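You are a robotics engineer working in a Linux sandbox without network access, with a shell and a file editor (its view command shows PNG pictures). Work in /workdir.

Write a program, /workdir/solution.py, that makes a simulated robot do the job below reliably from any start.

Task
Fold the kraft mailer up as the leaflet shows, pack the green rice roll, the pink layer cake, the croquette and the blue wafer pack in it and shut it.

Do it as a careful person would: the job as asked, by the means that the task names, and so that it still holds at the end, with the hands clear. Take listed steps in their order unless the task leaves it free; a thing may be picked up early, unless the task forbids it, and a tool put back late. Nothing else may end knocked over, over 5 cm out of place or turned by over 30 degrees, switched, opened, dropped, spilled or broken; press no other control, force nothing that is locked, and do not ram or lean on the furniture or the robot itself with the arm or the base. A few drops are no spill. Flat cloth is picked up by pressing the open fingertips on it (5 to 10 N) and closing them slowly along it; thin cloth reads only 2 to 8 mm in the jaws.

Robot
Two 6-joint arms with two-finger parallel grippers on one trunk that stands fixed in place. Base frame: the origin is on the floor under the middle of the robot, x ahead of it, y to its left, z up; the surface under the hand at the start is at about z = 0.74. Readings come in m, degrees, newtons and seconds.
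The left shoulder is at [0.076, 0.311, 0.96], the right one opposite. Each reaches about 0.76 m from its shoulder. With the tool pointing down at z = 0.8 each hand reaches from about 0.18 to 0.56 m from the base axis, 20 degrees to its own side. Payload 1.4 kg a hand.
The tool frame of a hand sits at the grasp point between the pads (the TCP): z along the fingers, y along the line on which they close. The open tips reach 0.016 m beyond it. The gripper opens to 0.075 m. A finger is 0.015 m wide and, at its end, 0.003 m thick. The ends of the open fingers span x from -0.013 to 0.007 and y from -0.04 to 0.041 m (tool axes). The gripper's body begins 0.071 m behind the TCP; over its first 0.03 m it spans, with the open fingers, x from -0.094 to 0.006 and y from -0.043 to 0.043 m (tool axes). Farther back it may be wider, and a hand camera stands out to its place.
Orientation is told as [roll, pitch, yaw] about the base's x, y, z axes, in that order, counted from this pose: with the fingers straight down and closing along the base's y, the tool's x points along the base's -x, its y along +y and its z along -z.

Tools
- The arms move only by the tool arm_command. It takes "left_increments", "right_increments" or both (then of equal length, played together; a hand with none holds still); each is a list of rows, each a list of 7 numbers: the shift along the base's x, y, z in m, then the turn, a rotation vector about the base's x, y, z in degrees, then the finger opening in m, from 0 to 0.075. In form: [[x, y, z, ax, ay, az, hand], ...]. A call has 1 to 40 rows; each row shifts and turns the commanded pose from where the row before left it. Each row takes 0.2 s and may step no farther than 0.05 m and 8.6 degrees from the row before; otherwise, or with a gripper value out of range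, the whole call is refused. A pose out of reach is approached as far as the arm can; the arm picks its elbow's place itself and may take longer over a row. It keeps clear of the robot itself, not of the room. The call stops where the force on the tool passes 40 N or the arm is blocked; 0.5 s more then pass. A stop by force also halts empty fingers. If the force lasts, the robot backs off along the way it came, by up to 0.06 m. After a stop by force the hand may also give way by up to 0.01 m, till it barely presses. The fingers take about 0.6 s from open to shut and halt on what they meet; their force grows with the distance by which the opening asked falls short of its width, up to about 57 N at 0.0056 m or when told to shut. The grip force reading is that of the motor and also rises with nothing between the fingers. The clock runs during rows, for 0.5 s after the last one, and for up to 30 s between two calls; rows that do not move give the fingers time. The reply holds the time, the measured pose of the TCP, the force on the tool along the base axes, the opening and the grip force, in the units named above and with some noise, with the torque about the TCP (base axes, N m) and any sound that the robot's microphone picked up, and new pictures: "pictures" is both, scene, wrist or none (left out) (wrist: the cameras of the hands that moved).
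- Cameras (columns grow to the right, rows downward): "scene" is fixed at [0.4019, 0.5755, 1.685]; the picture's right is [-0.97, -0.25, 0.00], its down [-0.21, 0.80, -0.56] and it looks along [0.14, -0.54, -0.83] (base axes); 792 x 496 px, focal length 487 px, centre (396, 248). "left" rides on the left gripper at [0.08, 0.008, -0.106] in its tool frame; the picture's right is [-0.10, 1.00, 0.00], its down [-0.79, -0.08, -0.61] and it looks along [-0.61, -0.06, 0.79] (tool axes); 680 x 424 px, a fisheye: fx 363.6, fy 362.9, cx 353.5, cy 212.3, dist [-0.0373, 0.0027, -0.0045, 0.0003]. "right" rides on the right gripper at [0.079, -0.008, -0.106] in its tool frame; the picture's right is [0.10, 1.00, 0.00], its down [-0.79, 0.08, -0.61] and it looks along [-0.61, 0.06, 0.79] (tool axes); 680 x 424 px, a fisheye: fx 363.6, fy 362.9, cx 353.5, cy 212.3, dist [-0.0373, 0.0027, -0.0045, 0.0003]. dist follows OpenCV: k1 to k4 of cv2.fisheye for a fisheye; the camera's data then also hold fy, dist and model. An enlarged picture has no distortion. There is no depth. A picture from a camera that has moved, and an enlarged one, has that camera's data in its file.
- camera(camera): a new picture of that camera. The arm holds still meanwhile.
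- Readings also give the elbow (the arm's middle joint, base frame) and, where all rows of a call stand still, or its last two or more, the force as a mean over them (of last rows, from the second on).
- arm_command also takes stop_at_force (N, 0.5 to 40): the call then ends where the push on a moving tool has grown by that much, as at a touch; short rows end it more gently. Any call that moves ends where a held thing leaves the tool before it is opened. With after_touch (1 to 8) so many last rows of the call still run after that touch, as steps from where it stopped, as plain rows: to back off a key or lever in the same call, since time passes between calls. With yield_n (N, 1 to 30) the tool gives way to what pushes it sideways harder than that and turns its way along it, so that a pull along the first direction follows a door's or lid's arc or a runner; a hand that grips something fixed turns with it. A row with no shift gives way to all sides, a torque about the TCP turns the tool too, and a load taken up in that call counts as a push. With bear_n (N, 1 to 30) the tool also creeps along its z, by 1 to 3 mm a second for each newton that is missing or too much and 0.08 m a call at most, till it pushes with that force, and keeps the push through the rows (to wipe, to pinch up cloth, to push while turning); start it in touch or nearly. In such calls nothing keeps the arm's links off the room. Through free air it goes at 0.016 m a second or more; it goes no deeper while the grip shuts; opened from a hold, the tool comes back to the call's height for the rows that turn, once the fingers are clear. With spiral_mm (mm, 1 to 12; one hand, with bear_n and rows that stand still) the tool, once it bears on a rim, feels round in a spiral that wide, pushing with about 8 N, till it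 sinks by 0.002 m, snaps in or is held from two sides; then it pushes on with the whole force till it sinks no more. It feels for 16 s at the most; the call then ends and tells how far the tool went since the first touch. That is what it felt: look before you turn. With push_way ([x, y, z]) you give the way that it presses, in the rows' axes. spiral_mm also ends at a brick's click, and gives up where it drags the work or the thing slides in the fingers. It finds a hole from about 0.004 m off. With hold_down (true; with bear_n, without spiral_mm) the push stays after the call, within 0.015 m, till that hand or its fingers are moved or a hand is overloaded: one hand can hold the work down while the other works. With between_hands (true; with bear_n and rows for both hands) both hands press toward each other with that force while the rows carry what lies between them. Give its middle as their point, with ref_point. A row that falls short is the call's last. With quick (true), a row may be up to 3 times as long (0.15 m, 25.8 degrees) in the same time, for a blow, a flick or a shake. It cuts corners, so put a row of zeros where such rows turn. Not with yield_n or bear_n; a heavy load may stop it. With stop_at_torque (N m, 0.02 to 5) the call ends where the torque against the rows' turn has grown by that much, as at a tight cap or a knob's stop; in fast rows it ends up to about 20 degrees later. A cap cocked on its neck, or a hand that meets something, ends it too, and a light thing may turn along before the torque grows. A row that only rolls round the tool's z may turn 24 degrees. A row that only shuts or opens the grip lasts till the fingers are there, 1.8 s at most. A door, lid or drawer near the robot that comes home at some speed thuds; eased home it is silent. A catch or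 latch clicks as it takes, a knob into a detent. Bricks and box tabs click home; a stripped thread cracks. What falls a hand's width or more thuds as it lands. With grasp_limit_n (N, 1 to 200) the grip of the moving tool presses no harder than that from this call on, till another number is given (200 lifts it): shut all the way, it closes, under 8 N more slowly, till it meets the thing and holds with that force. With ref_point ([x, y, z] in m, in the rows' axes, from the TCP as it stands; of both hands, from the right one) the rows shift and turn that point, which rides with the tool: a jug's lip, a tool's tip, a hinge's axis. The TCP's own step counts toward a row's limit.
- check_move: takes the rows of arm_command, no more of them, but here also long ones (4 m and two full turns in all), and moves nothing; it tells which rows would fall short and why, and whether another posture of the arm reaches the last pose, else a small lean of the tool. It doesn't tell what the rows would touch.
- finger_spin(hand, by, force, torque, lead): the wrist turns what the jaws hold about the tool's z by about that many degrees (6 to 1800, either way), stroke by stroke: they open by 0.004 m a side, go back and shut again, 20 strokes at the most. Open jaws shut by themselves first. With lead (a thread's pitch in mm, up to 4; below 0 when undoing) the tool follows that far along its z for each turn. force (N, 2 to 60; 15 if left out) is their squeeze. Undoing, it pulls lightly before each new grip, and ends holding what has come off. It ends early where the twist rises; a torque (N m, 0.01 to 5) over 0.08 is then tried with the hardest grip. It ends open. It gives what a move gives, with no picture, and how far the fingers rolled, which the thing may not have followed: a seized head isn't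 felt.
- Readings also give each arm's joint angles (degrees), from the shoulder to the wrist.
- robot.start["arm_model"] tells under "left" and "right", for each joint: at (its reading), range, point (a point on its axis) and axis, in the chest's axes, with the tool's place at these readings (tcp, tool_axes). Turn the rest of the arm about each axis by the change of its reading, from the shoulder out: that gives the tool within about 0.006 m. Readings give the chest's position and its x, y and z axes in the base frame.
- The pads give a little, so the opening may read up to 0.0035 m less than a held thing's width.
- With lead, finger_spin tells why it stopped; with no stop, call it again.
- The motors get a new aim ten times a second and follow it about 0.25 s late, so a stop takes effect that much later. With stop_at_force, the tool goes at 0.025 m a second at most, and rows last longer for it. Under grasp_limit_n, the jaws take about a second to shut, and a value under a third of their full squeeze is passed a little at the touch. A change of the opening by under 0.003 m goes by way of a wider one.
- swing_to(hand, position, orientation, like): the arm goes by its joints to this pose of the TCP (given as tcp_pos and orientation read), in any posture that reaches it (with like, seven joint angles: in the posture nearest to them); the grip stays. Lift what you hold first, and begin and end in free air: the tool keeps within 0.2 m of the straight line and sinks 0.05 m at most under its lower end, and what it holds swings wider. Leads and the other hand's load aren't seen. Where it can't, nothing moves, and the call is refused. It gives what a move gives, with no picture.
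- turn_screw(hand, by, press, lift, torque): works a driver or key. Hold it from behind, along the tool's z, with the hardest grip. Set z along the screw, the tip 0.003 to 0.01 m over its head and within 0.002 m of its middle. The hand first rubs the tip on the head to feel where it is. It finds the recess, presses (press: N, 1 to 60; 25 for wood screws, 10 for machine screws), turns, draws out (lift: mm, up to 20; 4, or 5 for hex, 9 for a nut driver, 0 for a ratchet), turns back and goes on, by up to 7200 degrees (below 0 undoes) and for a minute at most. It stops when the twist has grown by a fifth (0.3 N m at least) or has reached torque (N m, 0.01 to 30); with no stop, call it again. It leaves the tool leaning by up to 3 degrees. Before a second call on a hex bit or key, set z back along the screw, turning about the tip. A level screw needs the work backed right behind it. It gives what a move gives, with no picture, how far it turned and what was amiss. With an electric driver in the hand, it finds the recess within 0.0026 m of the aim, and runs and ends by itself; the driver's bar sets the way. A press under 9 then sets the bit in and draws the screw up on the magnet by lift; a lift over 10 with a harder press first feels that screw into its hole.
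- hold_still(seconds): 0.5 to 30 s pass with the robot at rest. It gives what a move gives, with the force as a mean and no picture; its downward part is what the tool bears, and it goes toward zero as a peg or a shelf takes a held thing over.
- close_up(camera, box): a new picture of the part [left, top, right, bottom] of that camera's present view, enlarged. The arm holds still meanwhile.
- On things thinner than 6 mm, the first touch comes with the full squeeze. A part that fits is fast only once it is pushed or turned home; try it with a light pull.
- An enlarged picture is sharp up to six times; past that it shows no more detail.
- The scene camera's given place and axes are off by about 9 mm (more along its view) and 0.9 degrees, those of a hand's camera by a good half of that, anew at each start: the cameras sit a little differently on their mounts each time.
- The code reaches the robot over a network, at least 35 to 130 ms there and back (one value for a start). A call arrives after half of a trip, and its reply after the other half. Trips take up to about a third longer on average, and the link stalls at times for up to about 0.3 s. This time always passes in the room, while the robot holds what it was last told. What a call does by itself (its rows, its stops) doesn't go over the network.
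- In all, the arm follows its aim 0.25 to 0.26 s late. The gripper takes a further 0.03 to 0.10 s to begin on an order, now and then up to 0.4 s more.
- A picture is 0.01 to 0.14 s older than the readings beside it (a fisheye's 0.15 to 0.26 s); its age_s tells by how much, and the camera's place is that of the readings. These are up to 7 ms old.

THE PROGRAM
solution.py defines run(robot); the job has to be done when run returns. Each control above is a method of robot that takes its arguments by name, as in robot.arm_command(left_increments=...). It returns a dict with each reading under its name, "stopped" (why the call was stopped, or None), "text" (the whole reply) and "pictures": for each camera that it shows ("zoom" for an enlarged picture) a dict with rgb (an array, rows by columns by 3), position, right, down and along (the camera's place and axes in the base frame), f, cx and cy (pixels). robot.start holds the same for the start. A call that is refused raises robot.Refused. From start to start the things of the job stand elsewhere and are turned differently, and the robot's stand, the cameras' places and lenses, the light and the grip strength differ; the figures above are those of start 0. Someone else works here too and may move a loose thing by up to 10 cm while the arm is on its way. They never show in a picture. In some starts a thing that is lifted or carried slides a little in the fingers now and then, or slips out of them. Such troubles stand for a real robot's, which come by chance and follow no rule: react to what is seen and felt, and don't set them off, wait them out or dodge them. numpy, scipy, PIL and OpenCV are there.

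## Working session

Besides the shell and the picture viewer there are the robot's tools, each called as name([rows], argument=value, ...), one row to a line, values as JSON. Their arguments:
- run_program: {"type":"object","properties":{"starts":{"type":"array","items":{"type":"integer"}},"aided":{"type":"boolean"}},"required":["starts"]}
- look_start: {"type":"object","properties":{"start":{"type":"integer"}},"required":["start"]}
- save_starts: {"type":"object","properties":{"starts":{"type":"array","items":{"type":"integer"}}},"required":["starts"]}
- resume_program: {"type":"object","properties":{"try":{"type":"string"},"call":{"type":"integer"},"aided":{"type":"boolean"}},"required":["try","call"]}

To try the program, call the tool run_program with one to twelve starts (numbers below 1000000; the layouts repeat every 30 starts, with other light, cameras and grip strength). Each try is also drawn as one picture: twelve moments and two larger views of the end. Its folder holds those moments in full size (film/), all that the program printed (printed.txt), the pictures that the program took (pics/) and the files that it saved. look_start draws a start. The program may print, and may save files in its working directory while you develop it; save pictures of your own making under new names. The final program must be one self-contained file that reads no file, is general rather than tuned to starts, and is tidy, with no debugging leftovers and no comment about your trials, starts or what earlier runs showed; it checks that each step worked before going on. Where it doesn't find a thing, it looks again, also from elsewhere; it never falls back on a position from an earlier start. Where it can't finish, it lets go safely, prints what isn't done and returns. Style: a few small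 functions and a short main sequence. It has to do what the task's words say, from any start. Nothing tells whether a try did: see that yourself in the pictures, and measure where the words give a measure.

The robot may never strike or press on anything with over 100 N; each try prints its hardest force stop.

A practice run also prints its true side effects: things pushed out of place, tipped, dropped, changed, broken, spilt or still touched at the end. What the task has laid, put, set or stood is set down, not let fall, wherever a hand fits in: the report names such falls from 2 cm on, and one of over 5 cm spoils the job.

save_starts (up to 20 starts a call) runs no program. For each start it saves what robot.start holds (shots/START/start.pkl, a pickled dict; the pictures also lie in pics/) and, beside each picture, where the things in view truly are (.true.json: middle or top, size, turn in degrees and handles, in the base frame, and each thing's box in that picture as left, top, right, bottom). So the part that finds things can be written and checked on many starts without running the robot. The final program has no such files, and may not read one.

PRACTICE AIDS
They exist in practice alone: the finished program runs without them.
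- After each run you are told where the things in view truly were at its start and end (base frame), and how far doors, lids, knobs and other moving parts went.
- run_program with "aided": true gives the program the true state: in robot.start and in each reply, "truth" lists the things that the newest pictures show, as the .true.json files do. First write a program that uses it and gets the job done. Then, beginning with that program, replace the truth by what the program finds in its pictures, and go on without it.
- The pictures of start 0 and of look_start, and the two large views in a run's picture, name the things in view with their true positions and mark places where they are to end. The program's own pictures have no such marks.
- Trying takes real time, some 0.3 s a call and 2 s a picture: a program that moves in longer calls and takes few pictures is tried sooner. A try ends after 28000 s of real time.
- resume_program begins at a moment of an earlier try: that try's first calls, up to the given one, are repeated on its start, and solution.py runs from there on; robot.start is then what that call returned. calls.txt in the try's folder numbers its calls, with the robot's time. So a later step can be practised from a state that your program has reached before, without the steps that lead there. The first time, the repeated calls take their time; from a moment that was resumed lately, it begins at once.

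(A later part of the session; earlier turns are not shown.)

run_program(starts=[172,173,179,152,157,159,160,161,162,151], aided=true)

```text
start 172: the program ran to its end; ended at 852 s after 569 calls; force stops 0; side effects: none; picture: runs/127_start172/film.png
truly, at the start (base frame, m): kraft mailer middle [0.468, 0.099, 0.741], turned -78.0 degrees; green rice roll middle [0.594, 0.393, 0.754], turned -104.0 degrees; kraft mailer inside top [0.472, 0.1, 0.742], turned -78.0 degrees; pink layer cake middle [0.67, 0.368, 0.754], turned -113.0 degrees; croquette middle [0.533, -0.3, 0.754], turned 156.0 degrees; blue wafer pack middle [0.504, -0.375, 0.753], turned 165.0 degrees; kraft mailer left front ear middle [0.359, 0.195, 0.741], turned to -0.0 degrees (shut 90.0, open 0.0); kraft mailer front wall middle [0.381, 0.082, 0.741], turned to 0.0 degrees (shut 90.0, open 0.0); snack tray middle [0.519, -0.337, 0.745], turned 159.0 degrees; kraft mailer left outer wall middle [0.444, 0.22, 0.741], turned to -0.0 degrees (shut 90.0, open 0.0); kraft mailer left wall top middle [0.437, 0.253, 0.741], turned to 0.0 degrees (shut 90.0, open 0.0); kraft mailer left inner wall middle [0.43, 0.285, 0.741], turned to 0.0 degrees (shut 90.0, open 0.0); kraft mailer right front ear middle [0.405, -0.031, 0.741], turned to -0.0 degrees (shut 90.0, open 0.0); kraft mailer left back ear middle [0.531, 0.23, 0.741], turned to 0.0 degrees (shut 90.0, open 0.0); kraft mailer back wall middle [0.555, 0.117, 0.741], turned to -0.0 degrees (shut 90.0, open 0.0); kraft mailer right outer wall middle [0.493, -0.021, 0.741], turned to -0.0 degrees (shut 90.0, open 0.0)
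truly, at the end (base frame, m): kraft mailer right wall top middle [0.431, -0.072, 0.803], turned to 88.2 degrees (shut 90.0, open 0.0); kraft mailer left wall top middle [0.433, 0.108, 0.803], turned to 87.5 degrees (shut 90.0, open 0.0); kraft mailer right outer wall middle [0.431, -0.074, 0.772], turned to 89.6 degrees (shut 90.0, open 0.0); kraft mailer left outer wall middle [0.433, 0.11, 0.772], turned to 89.6 degrees (shut 90.0, open 0.0); kraft mailer right inner wall middle [0.431, -0.069, 0.773], turned to 91.2 degrees (shut 90.0, open 0.0); kraft mailer right lid wing middle [0.431, -0.06, 0.778], turned to 103.2 degrees (shut 90.0, open 0.0); kraft mailer left inner wall middle [0.433, 0.105, 0.773], turned to 91.8 degrees (shut 90.0, open 0.0); snack tray middle [0.519, -0.337, 0.745], turned 159.0 degrees; kraft mailer lid middle [0.432, 0.018, 0.801], turned to 91.3 degrees (shut 90.0, open 0.0); kraft mailer front wall middle [0.371, 0.019, 0.771], turned to 84.1 degrees (shut 90.0, open 0.0); snack tray middle [0.633, 0.379, 0.745], turned -108.0 degrees
truly, parts that move: kraft mailer left front ear turns from 90 (shut) to 0 (open) degrees: -0 at the start, -80.3 to 168.9 on the way, 89.6 at the end; kraft mailer front wall turns from 90 (shut) to 0 (open) degrees: 0 at the start, 0 to 164.4 on the way, 84.1 at the end; kraft mailer left outer wall turns from 90 (shut) to 0 (open) degrees: -0 at the start, -0.1 to 90.3 on the way, 89.6 at the end; kraft mailer left wall top turns from 90 (shut) to 0 (open) degrees: 0 at the start, -0.1 to 88.1 on the way, 87.5 at the end; kraft mailer left inner wall turns from 90 (shut) to 0 (open) degrees: 0 at the start, -0.1 to 102.9 on the way, 91.8 at the end; kraft mailer right front ear turns from 90 (shut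) to 0 (open) degrees: -0 at the start, -80.3 to 170.6 on the way, 89.5 at the end; kraft mailer left back ear turns from 90 (shut) to 0 (open) degrees: 0 at the start, -13.4 to 172 on the way, 89.8 at the end; kraft mailer back wall turns from 90 (shut) to 0 (open) degrees: -0 at the start, -1.1 to 144.6 on the way, 90.8 at the end
DONE

start 173: the program ran to its end; ended at 838 s after 558 calls; force stops 0; side effects: none; picture: runs/127_start173/film.png
truly, at the start (base frame, m): kraft mailer middle [0.456, -0.045, 0.741], turned -70.0 degrees; green rice roll middle [0.478, 0.355, 0.754], turned 150.0 degrees; kraft mailer inside top [0.459, -0.044, 0.742], turned -70.0 degrees; pink layer cake middle [0.434, 0.289, 0.754], turned 141.0 degrees; croquette middle [0.673, -0.494, 0.754], turned -72.0 degrees; blue wafer pack middle [0.748, -0.465, 0.753], turned -63.0 degrees; kraft mailer left front ear middle [0.335, 0.034, 0.741], turned to -0.0 degrees (shut 90.0, open 0.0); kraft mailer left wall top middle [0.403, 0.102, 0.741], turned to 0.0 degrees (shut 90.0, open 0.0); kraft mailer left inner wall middle [0.392, 0.133, 0.741], turned to 0.0 degrees (shut 90.0, open 0.0); kraft mailer left outer wall middle [0.414, 0.071, 0.741], turned to -0.0 degrees (shut 90.0, open 0.0); kraft mailer front wall middle [0.372, -0.075, 0.741], turned to 0.0 degrees (shut 90.0, open 0.0); kraft mailer left back ear middle [0.499, 0.093, 0.741], turned to 0.0 degrees (shut 90.0, open 0.0); kraft mailer back wall middle [0.54, -0.015, 0.741], turned to -0.0 degrees (shut 90.0, open 0.0); kraft mailer right front ear middle [0.412, -0.183, 0.741], turned to -0.0 degrees (shut 90.0, open 0.0); snack tray middle [0.456, 0.322, 0.745], turned 146.0 degrees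; kraft mailer right outer wall middle [0.497, -0.161, 0.741], turned to -0.0 degrees (shut 90.0, open 0.0)
truly, at the end (base frame, m): kraft mailer left wall top middle [0.436, 0.085, 0.803], turned to 87.4 degrees (shut 90.0, open 0.0); kraft mailer right wall top middle [0.419, -0.094, 0.803], turned to 90.7 degrees (shut 90.0, open 0.0); snack tray middle [0.459, 0.325, 0.745], turned 149.0 degrees; kraft mailer left front ear middle [0.401, 0.088, 0.773], turned to 89.7 degrees (shut 90.0, open 0.0); kraft mailer left outer wall middle [0.436, 0.087, 0.772], turned to 89.6 degrees (shut 90.0, open 0.0); kraft mailer right outer wall middle [0.419, -0.096, 0.772], turned to 89.6 degrees (shut 90.0, open 0.0); kraft mailer left inner wall middle [0.436, 0.082, 0.773], turned to 91.9 degrees (shut 90.0, open 0.0); kraft mailer right inner wall middle [0.419, -0.091, 0.772], turned to 88.6 degrees (shut 90.0, open 0.0); kraft mailer right lid wing middle [0.419, -0.083, 0.778], turned to 103.2 degrees (shut 90.0, open 0.0); kraft mailer lid middle [0.428, -0.005, 0.801], turned to 91.2 degrees (shut 90.0, open 0.0); kraft mailer front wall middle [0.367, 0.001, 0.772], turned to 84.4 degrees (shut 90.0, open 0.0)
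truly, parts that move: kraft mailer left front ear turns from 90 (shut) to 0 (open) degrees: -0 at the start, -79.2 to 169.9 on the way, 89.7 at the end; kraft mailer left wall top turns from 90 (shut) to 0 (open) degrees: 0 at the start, 0 to 89.3 on the way, 87.4 at the end; kraft mailer left inner wall turns from 90 (shut) to 0 (open) degrees: 0 at the start, 0 to 108.9 on the way, 91.9 at the end; kraft mailer left outer wall turns from 90 (shut) to 0 (open) degrees: -0 at the start, -0 to 90.5 on the way, 89.6 at the end; kraft mailer front wall turns from 90 (shut) to 0 (open) degrees: 0 at the start, 0 to 164 on the way, 84.4 at the end; kraft mailer left back ear turns from 90 (shut) to 0 (open) degrees: 0 at the start, -12.1 to 172 on the way, 90 at the end; kraft mailer back wall turns from 90 (shut) to 0 (open) degrees: -0 at the start, -0.9 to 144 on the way, 90.9 at the end; kraft mailer right front ear turns from 90 (shut) to 0 (open) degrees: -0 at the start, -76.8 to 169.5 on the way, 89.5 at the end
DONE

start 179: the program ran to its end; ended at 859 s after 562 calls; force stops 0; side effects: none; picture: runs/127_start179/film.png
truly, at the start (base frame, m): kraft mailer middle [0.375, -0.038, 0.741], turned -103.0 degrees; green rice roll middle [0.408, 0.37, 0.754], turned 106.0 degrees; kraft mailer inside top [0.379, -0.039, 0.742], turned -103.0 degrees; pink layer cake middle [0.33, 0.353, 0.754], turned 97.0 degrees; croquette middle [0.596, -0.406, 0.754], turned -125.0 degrees; blue wafer pack middle [0.664, -0.449, 0.753], turned -116.0 degrees; kraft mailer left front ear middle [0.315, 0.093, 0.741], turned to -0.0 degrees (shut 90.0, open 0.0); kraft mailer left wall top middle [0.41, 0.114, 0.741], turned to 0.0 degrees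 (shut 90.0, open 0.0); kraft mailer left outer wall middle [0.402, 0.082, 0.741], turned to -0.0 degrees (shut 90.0, open 0.0); kraft mailer left inner wall middle [0.417, 0.146, 0.741], turned to 0.0 degrees (shut 90.0, open 0.0); kraft mailer front wall middle [0.289, -0.019, 0.741], turned to 0.0 degrees (shut 90.0, open 0.0); kraft mailer left back ear middle [0.486, 0.055, 0.741], turned to 0.0 degrees (shut 90.0, open 0.0); snack tray middle [0.369, 0.361, 0.745], turned 102.0 degrees; kraft mailer back wall middle [0.462, -0.058, 0.741], turned to -0.0 degrees (shut 90.0, open 0.0); kraft mailer right front ear middle [0.264, -0.131, 0.741], turned to -0.0 degrees (shut 90.0, open 0.0); kraft mailer left lid wing middle [0.573, 0.027, 0.741], turned to 0.0 degrees (shut 90.0, open 0.0)
truly, at the end (base frame, m): kraft mailer right wall top middle [0.435, -0.074, 0.803], turned to 88.6 degrees (shut 90.0, open 0.0); kraft mailer left wall top middle [0.459, 0.104, 0.803], turned to 86.9 degrees (shut 90.0, open 0.0); kraft mailer right outer wall middle [0.434, -0.076, 0.772], turned to 89.5 degrees (shut 90.0, open 0.0); kraft mailer right inner wall middle [0.435, -0.071, 0.773], turned to 90.7 degrees (shut 90.0, open 0.0); snack tray middle [0.368, 0.361, 0.745], turned 102.0 degrees; kraft mailer right lid wing middle [0.439, -0.062, 0.778], turned to 103.2 degrees (shut 90.0, open 0.0); kraft mailer left outer wall middle [0.46, 0.107, 0.772], turned to 89.5 degrees (shut 90.0, open 0.0); kraft mailer right front ear middle [0.401, -0.069, 0.772], turned to 89.5 degrees (shut 90.0, open 0.0); kraft mailer left inner wall middle [0.459, 0.102, 0.773], turned to 92.4 degrees (shut 90.0, open 0.0); kraft mailer lid middle [0.45, 0.015, 0.801], turned to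 94.0 degrees (shut 90.0, open 0.0); kraft mailer front wall middle [0.387, 0.024, 0.772], turned to 86.0 degrees (shut 90.0, open 0.0); kraft mailer tuck flap middle [0.393, 0.023, 0.771], turned to 85.3 degrees (shut 90.0, open 0.0); kraft mailer back wall middle [0.505, 0.007, 0.772], turned to 88.1 degrees (shut 90.0, open 0.0); snack tray middle [0.649, -0.433, 0.745], turned -121.0 degrees
truly, parts that move: kraft mailer left front ear turns from 90 (shut) to 0 (open) degrees: -0 at the start, -80.2 to 170.2 on the way, 89.5 at the end; kraft mailer left wall top turns from 90 (shut) to 0 (open) degrees: 0 at the start, -0.1 to 92.8 on the way, 86.9 at the end; kraft mailer left outer wall turns from 90 (shut) to 0 (open) degrees: -0 at the start, -0 to 90.5 on the way, 89.5 at the end; kraft mailer left inner wall turns from 90 (shut) to 0 (open) degrees: 0 at the start, 0 to 108.3 on the way, 92.4 at the end; kraft mailer front wall turns from 90 (shut) to 0 (open) degrees: 0 at the start, 0 to 164.4 on the way, 86 at the end; kraft mailer left back ear turns from 90 (shut) to 0 (open) degrees: 0 at the start, -6.9 to 172 on the way, 89.5 at the end; kraft mailer back wall turns from 90 (shut) to 0 (open) degrees: -0 at the start, -1 to 141.3 on the way, 88.1 at the end; kraft mailer right front ear turns from 90 (shut) to 0 (open) degrees: -0 at the start, -80.2 to 169.2 on the way, 89.5 at the end
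DONE

start 152: the program ran to its end; ended at 671 s after 458 calls; force stops 0; side effects: none; picture: runs/127_start152/film.png
truly, at the start (base frame, m): kraft mailer middle [0.42, -0.076, 0.741], turned -103.0 degrees; green rice roll middle [0.359, 0.427, 0.754], turned -121.0 degrees; kraft mailer inside top [0.424, -0.077, 0.742], turned -103.0 degrees; pink layer cake middle [0.425, 0.382, 0.754], turned -130.0 degrees; croquette middle [0.57, -0.416, 0.754], turned -6.0 degrees; blue wafer pack middle [0.574, -0.336, 0.753], turned 3.0 degrees; kraft mailer right front ear middle [0.309, -0.169, 0.741], turned to -0.0 degrees (shut 90.0, open 0.0); snack tray middle [0.392, 0.404, 0.745], turned -125.0 degrees; kraft mailer front wall middle [0.334, -0.056, 0.741], turned to 0.0 degrees (shut 90.0, open 0.0); kraft mailer right outer wall middle [0.393, -0.196, 0.741], turned to -0.0 degrees (shut 90.0, open 0.0); kraft mailer right wall top middle [0.385, -0.228, 0.741], turned to 0.0 degrees (shut 90.0, open 0.0); kraft mailer right inner wall middle [0.378, -0.26, 0.741], turned to 0.0 degrees (shut 90.0, open 0.0); kraft mailer right back ear middle [0.48, -0.207, 0.741], turned to 0.0 degrees (shut 90.0, open 0.0); kraft mailer left front ear middle [0.361, 0.056, 0.741], turned to -0.0 degrees (shut 90.0, open 0.0); kraft mailer back wall middle [0.507, -0.096, 0.741], turned to -0.0 degrees (shut 90.0, open 0.0); kraft mailer left outer wall middle [0.448, 0.044, 0.741], turned to -0.0 degrees (shut 90.0, open 0.0)
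truly, at the end (base frame, m): kraft mailer right wall top middle [0.411, -0.081, 0.803], turned to 89.3 degrees (shut 90.0, open 0.0); kraft mailer left wall top middle [0.431, 0.098, 0.803], turned to 89.7 degrees (shut 90.0, open 0.0); kraft mailer left front ear middle [0.396, 0.102, 0.772], turned to 89.6 degrees (shut 90.0, open 0.0); kraft mailer right outer wall middle [0.411, -0.083, 0.772], turned to 89.6 degrees (shut 90.0, open 0.0); kraft mailer left outer wall middle [0.431, 0.1, 0.772], turned to 89.6 degrees (shut 90.0, open 0.0); kraft mailer right inner wall middle [0.411, -0.078, 0.773], turned to 90.1 degrees (shut 90.0, open 0.0); kraft mailer left lid wing middle [0.43, 0.092, 0.778], turned to 89.1 degrees (shut 90.0, open 0.0); kraft mailer right lid wing middle [0.412, -0.069, 0.778], turned to 103.2 degrees (shut 90.0, open 0.0); kraft mailer left inner wall middle [0.43, 0.095, 0.773], turned to 89.6 degrees (shut 90.0, open 0.0); snack tray middle [0.392, 0.404, 0.745], turned -125.0 degrees; kraft mailer lid middle [0.421, 0.009, 0.801], turned to 91.4 degrees (shut 90.0, open 0.0); kraft mailer front wall middle [0.361, 0.015, 0.772], turned to 85.3 degrees (shut 90.0, open 0.0); kraft mailer tuck flap middle [0.365, 0.015, 0.771], turned to 88.0 degrees (shut 90.0, open 0.0); snack tray middle [0.573, -0.378, 0.745], turned -3.0 degrees
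truly, parts that move: kraft mailer right front ear turns from 90 (shut) to 0 (open) degrees: -0 at the start, -79.8 to 168.6 on the way, 89.5 at the end; kraft mailer front wall turns from 90 (shut) to 0 (open) degrees: 0 at the start, 0 to 164.5 on the way, 85.3 at the end; kraft mailer right outer wall turns from 90 (shut) to 0 (open) degrees: -0 at the start, -0 to 90.4 on the way, 89.6 at the end; kraft mailer right wall top turns from 90 (shut) to 0 (open) degrees: 0 at the start, -0.2 to 101.5 on the way, 89.3 at the end; kraft mailer right inner wall turns from 90 (shut) to 0 (open) degrees: 0 at the start, -0.1 to 106.9 on the way, 90.1 at the end; kraft mailer right back ear turns from 90 (shut) to 0 (open) degrees: 0 at the start, -13.4 to 172 on the way, 89.6 at the end; kraft mailer left front ear turns from 90 (shut) to 0 (open) degrees: -0 at the start, -80.4 to 170.3 on the way, 89.6 at the end; kraft mailer back wall turns from 90 (shut) to 0 (open) degrees: -0 at the start, -1 to 144.6 on the way, 90.6 at the end
DONE

start 157: the program ran to its end; ended at 650 s after 448 calls; force stops 0; side effects: none; picture: runs/127_start157/film.png
truly, at the start (base frame, m): kraft mailer middle [0.407, -0.066, 0.741], turned 32.0 degrees; green rice roll middle [0.46, 0.498, 0.754], turned 127.0 degrees; kraft mailer inside top [0.405, -0.062, 0.742], turned 32.0 degrees; pink layer cake middle [0.393, 0.454, 0.754], turned 118.0 degrees; croquette middle [0.544, -0.324, 0.754], turned 66.0 degrees; blue wafer pack middle [0.469, -0.295, 0.753], turned 75.0 degrees; kraft mailer tuck flap middle [0.269, 0.157, 0.741], turned to -0.0 degrees (shut 90.0, open 0.0); kraft mailer right lid wing middle [0.404, 0.142, 0.741], turned to 0.0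 degrees (shut 90.0, open 0.0); kraft mailer lid middle [0.314, 0.085, 0.741], turned to 0.0 degrees (shut 90.0, open 0.0); kraft mailer right back ear middle [0.459, 0.069, 0.741], turned to 0.0 degrees (shut 90.0, open 0.0); kraft mailer back wall middle [0.36, 0.01, 0.741], turned to -0.0 degrees (shut 90.0, open 0.0); kraft mailer left lid wing middle [0.223, 0.029, 0.741], turned to 0.0 degrees (shut 90.0, open 0.0); kraft mailer left back ear middle [0.264, -0.052, 0.741], turned to 0.0 degrees (shut 90.0, open 0.0); kraft mailer right outer wall middle [0.512, -0.001, 0.741], turned to -0.0 degrees (shut 90.0, open 0.0); kraft mailer right wall top middle [0.54, 0.017, 0.741], turned to 0.0 degrees (shut 90.0, open 0.0); kraft mailer right inner wall middle [0.568, 0.034, 0.741], turned to 0.0 degrees (shut 90.0, open 0.0)
truly, at the end (base frame, m): kraft mailer left wall top middle [0.418, 0.094, 0.803], turned to 89.9 degrees (shut 90.0, open 0.0); kraft mailer right wall top middle [0.412, -0.086, 0.803], turned to 90.4 degrees (shut 90.0, open 0.0); kraft mailer left outer wall middle [0.418, 0.096, 0.772], turned to 89.6 degrees (shut 90.0, open 0.0); kraft mailer left lid wing middle [0.417, 0.088, 0.778], turned to 89.1 degrees (shut 90.0, open 0.0); kraft mailer right outer wall middle [0.412, -0.088, 0.772], turned to 89.6 degrees (shut 90.0, open 0.0); kraft mailer left inner wall middle [0.418, 0.091, 0.773], turned to 89.5 degrees (shut 90.0, open 0.0); kraft mailer right inner wall middle [0.413, -0.083, 0.772], turned to 89.0 degrees (shut 90.0, open 0.0); kraft mailer right lid wing middle [0.413, -0.074, 0.778], turned to 103.2 degrees (shut 90.0, open 0.0); snack tray middle [0.507, -0.31, 0.745], turned 69.0 degrees; kraft mailer lid middle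 [0.415, 0.004, 0.801], turned to 91.3 degrees (shut 90.0, open 0.0); kraft mailer front wall middle [0.354, 0.006, 0.771], turned to 84.3 degrees (shut 90.0, open 0.0); kraft mailer tuck flap middle [0.359, 0.006, 0.771], turned to 88.1 degrees (shut 90.0, open 0.0); snack tray middle [0.426, 0.475, 0.745], turned 123.0 degrees
truly, parts that move: kraft mailer tuck flap turns from 90 (shut) to 0 (open) degrees: -0 at the start, -0.2 to 111.9 on the way, 88.1 at the end; kraft mailer right lid wing turns from 90 (shut) to 0 (open) degrees: 0 at the start, 0 to 172.1 on the way, 103.2 at the end; kraft mailer lid turns from 90 (shut) to 0 (open) degrees: 0 at the start, -3.4 to 91.4 on the way, 91.3 at the end; kraft mailer right back ear turns from 90 (shut) to 0 (open) degrees: 0 at the start, -9 to 172 on the way, 89.7 at the end; kraft mailer back wall turns from 90 (shut) to 0 (open) degrees: -0 at the start, -0.9 to 142.5 on the way, 90.7 at the end; kraft mailer left lid wing turns from 90 (shut) to 0 (open) degrees: 0 at the start, -0.8 to 105.3 on the way, 89.1 at the end; kraft mailer left back ear turns from 90 (shut) to 0 (open) degrees: 0 at the start, -9 to 172 on the way, 89.6 at the end; kraft mailer right outer wall turns from 90 (shut) to 0 (open) degrees: -0 at the start, -0 to 90.5 on the way, 89.6 at the end
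DONE

start 159: the program ran to its end; ended at 760 s after 501 calls; force stops 0; side effects: none; picture: runs/127_start159/film.png
truly, at the start (base frame, m): kraft mailer middle [0.465, 0.037, 0.741], turned -144.0 degrees; green rice roll middle [0.462, 0.4, 0.754], turned 2.0 degrees; kraft mailer inside top [0.467, 0.033, 0.742], turned -144.0 degrees; pink layer cake middle [0.465, 0.48, 0.754], turned -7.0 degrees; croquette middle [0.35, -0.298, 0.754], turned -104.0 degrees; blue wafer pack middle [0.429, -0.312, 0.753], turned -95.0 degrees; kraft mailer front wall middle [0.413, 0.109, 0.741], turned to 0.0 degrees (shut 90.0, open 0.0); kraft mailer right inner wall middle [0.311, -0.074, 0.741], turned to 0.0 degrees (shut 90.0, open 0.0); kraft mailer right wall top middle [0.338, -0.055, 0.741], turned to 0.0 degrees (shut 90.0, open 0.0); kraft mailer right front ear middle [0.32, 0.04, 0.741], turned to -0.0 degrees (shut 90.0, open 0.0); kraft mailer right outer wall middle [0.365, -0.035, 0.741], turned to -0.0 degrees (shut 90.0, open 0.0); kraft mailer left front ear middle [0.507, 0.175, 0.741], turned to -0.0 degrees (shut 90.0, open 0.0); kraft mailer right back ear middle [0.423, -0.102, 0.741], turned to 0.0 degrees (shut 90.0, open 0.0); kraft mailer left outer wall middle [0.565, 0.108, 0.741], turned to -0.0 degrees (shut 90.0, open 0.0); kraft mailer left wall top middle [0.592, 0.128, 0.741], turned to 0.0 degrees (shut 90.0, open 0.0); kraft mailer right lid wing middle [0.482, -0.171, 0.741], turned to 0.0 degrees (shut 90.0, open 0.0)
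truly, at the end (base frame, m): kraft mailer right wall top middle [0.433, -0.073, 0.803], turned to 88.9 degrees (shut 90.0, open 0.0); kraft mailer left wall top middle [0.44, 0.107, 0.803], turned to 89.5 degrees (shut 90.0, open 0.0); snack tray middle [0.39, -0.305, 0.745], turned -101.0 degrees; kraft mailer right outer wall middle [0.432, -0.075, 0.772], turned to 89.6 degrees (shut 90.0, open 0.0); kraft mailer left outer wall middle [0.44, 0.109, 0.772], turned to 89.6 degrees (shut 90.0, open 0.0); kraft mailer right inner wall middle [0.433, -0.07, 0.773], turned to 90.5 degrees (shut 90.0, open 0.0); kraft mailer right lid wing middle [0.433, -0.061, 0.778], turned to 103.2 degrees (shut 90.0, open 0.0); kraft mailer left inner wall middle [0.439, 0.104, 0.773], turned to 89.8 degrees (shut 90.0, open 0.0); snack tray middle [0.463, 0.44, 0.745], turned -2.0 degrees; kraft mailer lid middle [0.436, 0.017, 0.801], turned to 91.3 degrees (shut 90.0, open 0.0); kraft mailer front wall middle [0.377, 0.019, 0.772], turned to 88.8 degrees (shut 90.0, open 0.0); kraft mailer tuck flap middle [0.38, 0.019, 0.771], turned to 88.2 degrees (shut 90.0, open 0.0)
truly, parts that move: kraft mailer front wall turns from 90 (shut) to 0 (open) degrees: 0 at the start, 0 to 164.7 on the way, 88.8 at the end; kraft mailer right inner wall turns from 90 (shut) to 0 (open) degrees: 0 at the start, -0.1 to 106.8 on the way, 90.5 at the end; kraft mailer right wall top turns from 90 (shut) to 0 (open) degrees: 0 at the start, -0.1 to 90.7 on the way, 88.9 at the end; kraft mailer right front ear turns from 90 (shut) to 0 (open) degrees: -0 at the start, -81 to 170.5 on the way, 89.7 at the end; kraft mailer right outer wall turns from 90 (shut) to 0 (open) degrees: -0 at the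 start, -0.3 to 90.5 on the way, 89.6 at the end; kraft mailer left front ear turns from 90 (shut) to 0 (open) degrees: -0 at the start, -78.2 to 168.5 on the way, 89.6 at the end; kraft mailer right back ear turns from 90 (shut) to 0 (open) degrees: 0 at the start, -13.1 to 172 on the way, 89.5 at the end; kraft mailer left outer wall turns from 90 (shut) to 0 (open) degrees: -0 at the start, -0 to 90.4 on the way, 89.6 at the end
DONE

start 160: the program ran to its end; ended at 300 s after 156 calls; force stops 0; side effects: none; picture: runs/127_start160/film.png
truly, at the start (base frame, m): kraft mailer middle [0.404, 0.022, 0.741], turned -132.0 degrees; green rice roll middle [0.443, 0.435, 0.754], turned -138.0 degrees; kraft mailer inside top [0.407, 0.019, 0.742], turned -132.0 degrees; pink layer cake middle [0.492, 0.372, 0.754], turned -147.0 degrees; croquette middle [0.436, -0.45, 0.754], turned -38.0 degrees; blue wafer pack middle [0.482, -0.385, 0.753], turned -29.0 degrees; kraft mailer right back ear middle [0.391, -0.122, 0.741], turned to 0.0 degrees (shut 90.0, open 0.0); kraft mailer left front ear middle [0.418, 0.165, 0.741], turned to -0.0 degrees (shut 90.0, open 0.0); kraft mailer right inner wall middle [0.277, -0.118, 0.741], turned to -0.0 degrees (shut 90.0, open 0.0); kraft mailer right wall top middle [0.299, -0.094, 0.741], turned to -0.0 degrees (shut 90.0, open 0.0); kraft mailer right lid wing middle [0.464, -0.178, 0.741], turned to 0.0 degrees (shut 90.0, open 0.0); kraft mailer front wall middle [0.339, 0.081, 0.741], turned to 0.0 degrees (shut 90.0, open 0.0); kraft mailer right outer wall middle [0.321, -0.069, 0.741], turned to -0.0 degrees (shut 90.0, open 0.0); kraft mailer left outer wall middle [0.487, 0.112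, 0.741], turned to -0.0 degrees (shut 90.0, open 0.0); kraft mailer left wall top middle [0.51, 0.137, 0.741], turned to 0.0 degrees (shut 90.0, open 0.0); kraft mailer back wall middle [0.47, -0.039, 0.741], turned to -0.0 degrees (shut 90.0, open 0.0)
truly, at the end (base frame, m): kraft mailer middle [0.364, 0.081, 0.741], turned -177.0 degrees; green rice roll middle [0.443, 0.435, 0.754], turned -138.0 degrees; kraft mailer inside top [0.364, 0.077, 0.742], turned -177.0 degrees; pink layer cake middle [0.492, 0.372, 0.754], turned -147.0 degrees; croquette middle [0.436, -0.45, 0.754], turned -38.0 degrees; blue wafer pack middle [0.482, -0.385, 0.753], turned -29.0 degrees; kraft mailer tuck flap middle [0.369, -0.01, 0.893], turned to -17.0 degrees (shut 90.0, open 0.0); kraft mailer lid middle [0.37, -0.023, 0.811], turned to 90.9 degrees (shut 90.0, open 0.0); kraft mailer right lid wing middle [0.263, -0.029, 0.812], turned to -1.3 degrees (shut 90.0, open 0.0); kraft mailer left lid wing middle [0.477, -0.017, 0.812], turned to -1.3 degrees (shut 90.0, open 0.0); snack tray middle [0.468, 0.403, 0.745], turned -142.0 degrees; kraft mailer front wall middle [0.359, 0.166, 0.756], turned to 29.6 degrees (shut 90.0, open 0.0); kraft mailer back wall middle [0.369, -0.007, 0.748], turned to 13.4 degrees (shut 90.0, open 0.0); kraft mailer right back ear middle [0.254, -0.012, 0.748], turned to 0.6 degrees (shut 90.0, open 0.0); kraft mailer left front ear middle [0.474, 0.171, 0.756], turned to 0.1 degrees (shut 90.0, open 0.0); kraft mailer right front ear middle [0.244, 0.158, 0.756], turned to 0.0 degrees (shut 90.0, open 0.0)
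truly, parts that move: kraft mailer right back ear turns from 90 (shut) to 0 (open) degrees: 0 at the start, 0 to 0.7 on the way, 0.6 at the end; kraft mailer left front ear turns from 90 (shut) to 0 (open) degrees: -0 at the start, -0 to 0.1 on the way, 0.1 at the end; kraft mailer right inner wall turns from 90 (shut) to 0 (open) degrees: -0 at the start, -0 to -0 on the way, -0 at the end; kraft mailer right wall top turns from 90 (shut) to 0 (open) degrees: -0 at the start, -0.1 to -0 on the way, -0.1 at the end; kraft mailer right lid wing turns from 90 (shut) to 0 (open) degrees: 0 at the start, -7.5 to 1 on the way, -1.3 at the end; kraft mailer front wall turns from 90 (shut) to 0 (open) degrees: 0 at the start, 0 to 77.5 on the way, 29.6 at the end; kraft mailer right outer wall turns from 90 (shut) to 0 (open) degrees: -0 at the start, -0 to 0.1 on the way, 0 at the end; kraft mailer left outer wall turns from 90 (shut) to 0 (open) degrees: -0 at the start, -0 to 0.2 on the way, 0 at the end
FAILED raise_back the back wall did not stay up

start 161: the program ran to its end; ended at 813 s after 546 calls; force stops 2, the hardest at 40 N; side effects: none; picture: runs/127_start161/film.png
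truly, at the start (base frame, m): kraft mailer middle [0.358, 0.036, 0.741], turned -78.0 degrees; green rice roll middle [0.494, 0.461, 0.754], turned 170.0 degrees; kraft mailer inside top [0.362, 0.037, 0.742], turned -78.0 degrees; pink layer cake middle [0.475, 0.384, 0.754], turned 161.0 degrees; croquette middle [0.291, -0.329, 0.754], turned -32.0 degrees; blue wafer pack middle [0.33, -0.259, 0.753], turned -23.0 degrees; kraft mailer right front ear middle [0.295, -0.095, 0.741], turned to -0.0 degrees (shut 90.0, open 0.0); kraft mailer front wall middle [0.271, 0.018, 0.741], turned to 0.0 degrees (shut 90.0, open 0.0); kraft mailer right outer wall middle [0.382, -0.085, 0.741], turned to -0.0 degrees (shut 90.0, open 0.0); kraft mailer left inner wall middle [0.32, 0.221, 0.741], turned to 0.0 degrees (shut 90.0, open 0.0); kraft mailer right wall top middle [0.389, -0.117, 0.741], turned to 0.0 degrees (shut 90.0, open 0.0); kraft mailer left wall top middle [0.326, 0.189, 0.741], turned to 0.0 degrees (shut 90.0, open 0.0); kraft mailer left outer wall middle [0.333, 0.156, 0.741], turned to -0.0 degrees (shut 90.0, open 0.0); kraft mailer right inner wall middle [0.395, -0.15, 0.741], turned to 0.0 degrees (shut 90.0, open 0.0); kraft mailer left back ear middle [0.42, 0.166, 0.741], turned to 0.0 degrees (shut 90.0, open 0.0); kraft mailer left front ear middle [0.249, 0.131, 0.741], turned to -0.0 degrees (shut 90.0, open 0.0)
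truly, at the end (base frame, m): kraft mailer left wall top middle [0.434, 0.106, 0.803], turned to 89.0 degrees (shut 90.0, open 0.0); kraft mailer right wall top middle [0.43, -0.074, 0.803], turned to 88.0 degrees (shut 90.0, open 0.0); kraft mailer left front ear middle [0.398, 0.106, 0.773], turned to 89.6 degrees (shut 90.0, open 0.0); kraft mailer left outer wall middle [0.434, 0.108, 0.772], turned to 89.6 degrees (shut 90.0, open 0.0); kraft mailer right outer wall middle [0.43, -0.076, 0.772], turned to 89.6 degrees (shut 90.0, open 0.0); kraft mailer left lid wing middle [0.433, 0.1, 0.778], turned to 89.1 degrees (shut 90.0, open 0.0); kraft mailer right front ear middle [0.395, -0.073, 0.773], turned to 89.5 degrees (shut 90.0, open 0.0); kraft mailer left inner wall middle [0.434, 0.103, 0.773], turned to 90.3 degrees (shut 90.0, open 0.0); snack tray middle [0.311, -0.293, 0.745], turned -29.0 degrees; kraft mailer right inner wall middle [0.43, -0.071, 0.773], turned to 91.3 degrees (shut 90.0, open 0.0); kraft mailer right lid wing middle [0.43, -0.062, 0.778], turned to 103.2 degrees (shut 90.0, open 0.0); snack tray middle [0.484, 0.422, 0.745], turned 166.0 degrees; kraft mailer lid middle [0.432, 0.016, 0.801], turned to 90.8 degrees (shut 90.0, open 0.0); kraft mailer tuck flap middle [0.375, 0.017, 0.771], turned to 88.7 degrees (shut 90.0, open 0.0); kraft mailer front wall middle [0.371, 0.017, 0.771], turned to 84.2 degrees (shut 90.0, open 0.0); leaflet middle [0.778, 0.049, 0.873], turned -85.0 degrees
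truly, parts that move: kraft mailer right front ear turns from 90 (shut) to 0 (open) degrees: -0 at the start, -80.7 to 168.3 on the way, 89.5 at the end; kraft mailer front wall turns from 90 (shut) to 0 (open) degrees: 0 at the start, 0 to 164.6 on the way, 84.2 at the end; kraft mailer right outer wall turns from 90 (shut) to 0 (open) degrees: -0 at the start, -0 to 90.5 on the way, 89.6 at the end; kraft mailer left inner wall turns from 90 (shut) to 0 (open) degrees: 0 at the start, 0 to 106.6 on the way, 90.3 at the end; kraft mailer right wall top turns from 90 (shut) to 0 (open) degrees: 0 at the start, 0 to 88.9 on the way, 88 at the end; kraft mailer left wall top turns from 90 (shut) to 0 (open) degrees: 0 at the start, 0 to 99.9 on the way, 89 at the end; kraft mailer left outer wall turns from 90 (shut) to 0 (open) degrees: -0 at the start, -0 to 90.4 on the way, 89.6 at the end; kraft mailer right inner wall turns from 90 (shut) to 0 (open) degrees: 0 at the start, 0 to 107.7 on the way, 91.3 at the end
DONE

start 162: the program ran to its end; ended at 644 s after 371 calls; force stops 0; side effects: none; picture: runs/127_start162/film.png
truly, at the start (base frame, m): kraft mailer middle [0.442, 0.103, 0.741], turned 48.0 degrees; green rice roll middle [0.356, 0.463, 0.754], turned 2.0 degrees; kraft mailer inside top [0.439, 0.106, 0.742], turned 48.0 degrees; pink layer cake middle [0.358, 0.543, 0.754], turned -7.0 degrees; croquette middle [0.584, -0.351, 0.754], turned 115.0 degrees; blue wafer pack middle [0.513, -0.389, 0.753], turned 124.0 degrees; kraft mailer lid middle [0.31, 0.221, 0.741], turned to -0.0 degrees (shut 90.0, open 0.0); kraft mailer tuck flap middle [0.247, 0.278, 0.741], turned to -0.0 degrees (shut 90.0, open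 0.0); kraft mailer right lid wing middle [0.38, 0.302, 0.741], turned to 0.0 degrees (shut 90.0, open 0.0); kraft mailer back wall middle [0.376, 0.163, 0.741], turned to -0.0 degrees (shut 90.0, open 0.0); kraft mailer left lid wing middle [0.238, 0.143, 0.741], turned to 0.0 degrees (shut 90.0, open 0.0); kraft mailer right back ear middle [0.454, 0.248, 0.741], turned to 0.0 degrees (shut 90.0, open 0.0); kraft mailer left back ear middle [0.3, 0.076, 0.741], turned to 0.0 degrees (shut 90.0, open 0.0); snack tray middle [0.548, -0.37, 0.745], turned 118.0 degrees; kraft mailer right outer wall middle [0.524, 0.195, 0.741], turned to -0.0 degrees (shut 90.0, open 0.0); kraft mailer left outer wall middle [0.36, 0.012, 0.741], turned to -0.0 degrees (shut 90.0, open 0.0)
truly, at the end (base frame, m): kraft mailer middle [0.412, -0.087, 0.741], turned -99.0 degrees; green rice roll middle [0.356, 0.463, 0.754], turned 2.0 degrees; kraft mailer inside top [0.416, -0.088, 0.742], turned -99.0 degrees; pink layer cake middle [0.358, 0.543, 0.754], turned -7.0 degrees; croquette middle [0.584, -0.351, 0.754], turned 115.0 degrees; blue wafer pack middle [0.513, -0.389, 0.753], turned 124.0 degrees; kraft mailer right lid wing middle [0.456, -0.203, 0.861], turned to -0.3 degrees (shut 90.0, open 0.0); kraft mailer left wall top middle [0.432, 0.042, 0.792], turned to 21.9 degrees (shut 90.0, open 0.0); kraft mailer left inner wall middle [0.428, 0.016, 0.807], turned to 80.5 degrees (shut 90.0, open 0.0); kraft mailer right wall top middle [0.398, -0.176, 0.803], turned to 91.0 degrees (shut 90.0, open 0.0); kraft mailer right outer wall middle [0.398, -0.178, 0.772], turned to 89.6 degrees (shut 90.0, open 0.0); kraft mailer left front ear middle [0.394, 0.006, 0.77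], turned to 89.1 degrees (shut 90.0, open 0.0); kraft mailer left outer wall middle [0.429, 0.023, 0.765], turned to 51.3 degrees (shut 90.0, open 0.0); kraft mailer right inner wall middle [0.398, -0.174, 0.772], turned to 88.9 degrees (shut 90.0, open 0.0); kraft mailer tuck flap middle [0.478, -0.098, 0.944], turned to -0.3 degrees (shut 90.0, open 0.0); kraft mailer left back ear middle [0.458, -0.004, 0.77], turned to 89.8 degrees (shut 90.0, open 0.0)
truly, parts that move: kraft mailer lid turns from 90 (shut) to 0 (open) degrees: -0 at the start, -4 to 8.5 on the way, -3.5 at the end; kraft mailer tuck flap turns from 90 (shut) to 0 (open) degrees: -0 at the start, -0.3 to 1.6 on the way, -0.3 at the end; kraft mailer right lid wing turns from 90 (shut) to 0 (open) degrees: 0 at the start, -0.4 to 0.9 on the way, -0.3 at the end; kraft mailer back wall turns from 90 (shut) to 0 (open) degrees: -0 at the start, -1 to 138.6 on the way, 90 at the end; kraft mailer left lid wing turns from 90 (shut) to 0 (open) degrees: 0 at the start, -0.6 to 9.8 on the way, 2.9 at the end; kraft mailer right back ear turns from 90 (shut) to 0 (open) degrees: 0 at the start, -3.2 to 172 on the way, 89.6 at the end; kraft mailer left back ear turns from 90 (shut) to 0 (open) degrees: 0 at the start, -2.7 to 172 on the way, 89.8 at the end; kraft mailer right outer wall turns from 90 (shut) to 0 (open) degrees: -0 at the start, -0 to 90.5 on the way, 89.6 at the end
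FAILED second_side the tabs of the left wall did not click home

start 151: the program ran to its end; ended at 778 s after 486 calls; force stops 1, the hardest at 40 N; side effects: none; picture: runs/127_start151/film.png
truly, at the start (base frame, m): kraft mailer middle [0.5, -0.096, 0.741], turned 49.0 degrees; green rice roll middle [0.456, 0.337, 0.754], turned 56.0 degrees; kraft mailer inside top [0.497, -0.093, 0.742], turned 49.0 degrees; pink layer cake middle [0.393, 0.386, 0.754], turned 47.0 degrees; croquette middle [0.48, -0.408, 0.754], turned -115.0 degrees; blue wafer pack middle [0.555, -0.438, 0.753], turned -106.0 degrees; kraft mailer tuck flap middle [0.304, 0.077, 0.741], turned to -0.0 degrees (shut 90.0, open 0.0); kraft mailer left back ear middle [0.359, -0.124, 0.741], turned to 0.0 degrees (shut 90.0, open 0.0); kraft mailer left wall top middle [0.397, -0.213, 0.741], turned to 0.0 degrees (shut 90.0, open 0.0); kraft mailer left outer wall middle [0.419, -0.188, 0.741], turned to -0.0 degrees (shut 90.0, open 0.0); kraft mailer left inner wall middle [0.375, -0.238, 0.741], turned to 0.0 degrees (shut 90.0, open 0.0); kraft mailer lid middle [0.368, 0.021, 0.741], turned to -0.0 degrees (shut 90.0, open 0.0); kraft mailer right lid wing middle [0.437, 0.102, 0.741], turned to 0.0 degrees (shut 90.0, open 0.0); kraft mailer left lid wing middle [0.296, -0.058, 0.741], turned to 0.0 degrees (shut 90.0, open 0.0); kraft mailer back wall middle [0.434, -0.037, 0.741], turned to -0.0 degrees (shut 90.0, open 0.0); kraft mailer left front ear middle [0.49, -0.24, 0.741], turned to -0.0 degrees (shut 90.0, open 0.0)
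truly, at the end (base frame, m): kraft mailer right wall top middle [0.398, -0.085, 0.803], turned to 90.7 degrees (shut 90.0, open 0.0); kraft mailer left wall top middle [0.415, 0.094, 0.803], turned to 90.2 degrees (shut 90.0, open 0.0); snack tray middle [0.426, 0.36, 0.745], turned 52.0 degrees; kraft mailer right outer wall middle [0.398, -0.087, 0.772], turned to 89.6 degrees (shut 90.0, open 0.0); kraft mailer right inner wall middle [0.398, -0.082, 0.772], turned to 88.6 degrees (shut 90.0, open 0.0); kraft mailer left outer wall middle [0.415, 0.096, 0.772], turned to 89.6 degrees (shut 90.0, open 0.0); kraft mailer right lid wing middle [0.398, -0.074, 0.778], turned to 103.2 degrees (shut 90.0, open 0.0); kraft mailer left inner wall middle [0.415, 0.091, 0.773], turned to 89.1 degrees (shut 90.0, open 0.0); kraft mailer lid middle [0.406, 0.004, 0.801], turned to 90.9 degrees (shut 90.0, open 0.0); kraft mailer front wall middle [0.347, 0.01, 0.772], turned to 86.2 degrees (shut 90.0, open 0.0); kraft mailer tuck flap middle [0.35, 0.009, 0.771], turned to 88.7 degrees (shut 90.0, open 0.0); snack tray middle [0.519, -0.423, 0.745], turned -112.0 degrees
truly, parts that move: kraft mailer tuck flap turns from 90 (shut) to 0 (open) degrees: -0 at the start, -0 to 120.1 on the way, 88.7 at the end; kraft mailer left back ear turns from 90 (shut) to 0 (open) degrees: 0 at the start, -11.6 to 172 on the way, 89.5 at the end; kraft mailer left wall top turns from 90 (shut) to 0 (open) degrees: 0 at the start, -0.1 to 100.4 on the way, 90.2 at the end; kraft mailer left outer wall turns from 90 (shut) to 0 (open) degrees: -0 at the start, -0 to 90.4 on the way, 89.6 at the end; kraft mailer left inner wall turns from 90 (shut) to 0 (open) degrees: 0 at the start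, -0.1 to 107.1 on the way, 89.1 at the end; kraft mailer lid turns from 90 (shut) to 0 (open) degrees: -0 at the start, -6.1 to 90.9 on the way, 90.9 at the end; kraft mailer right lid wing turns from 90 (shut) to 0 (open) degrees: 0 at the start, 0 to 172 on the way, 103.2 at the end; kraft mailer left lid wing turns from 90 (shut) to 0 (open) degrees: 0 at the start, -0.3 to 110.6 on the way, 89 at the end
DONE
```

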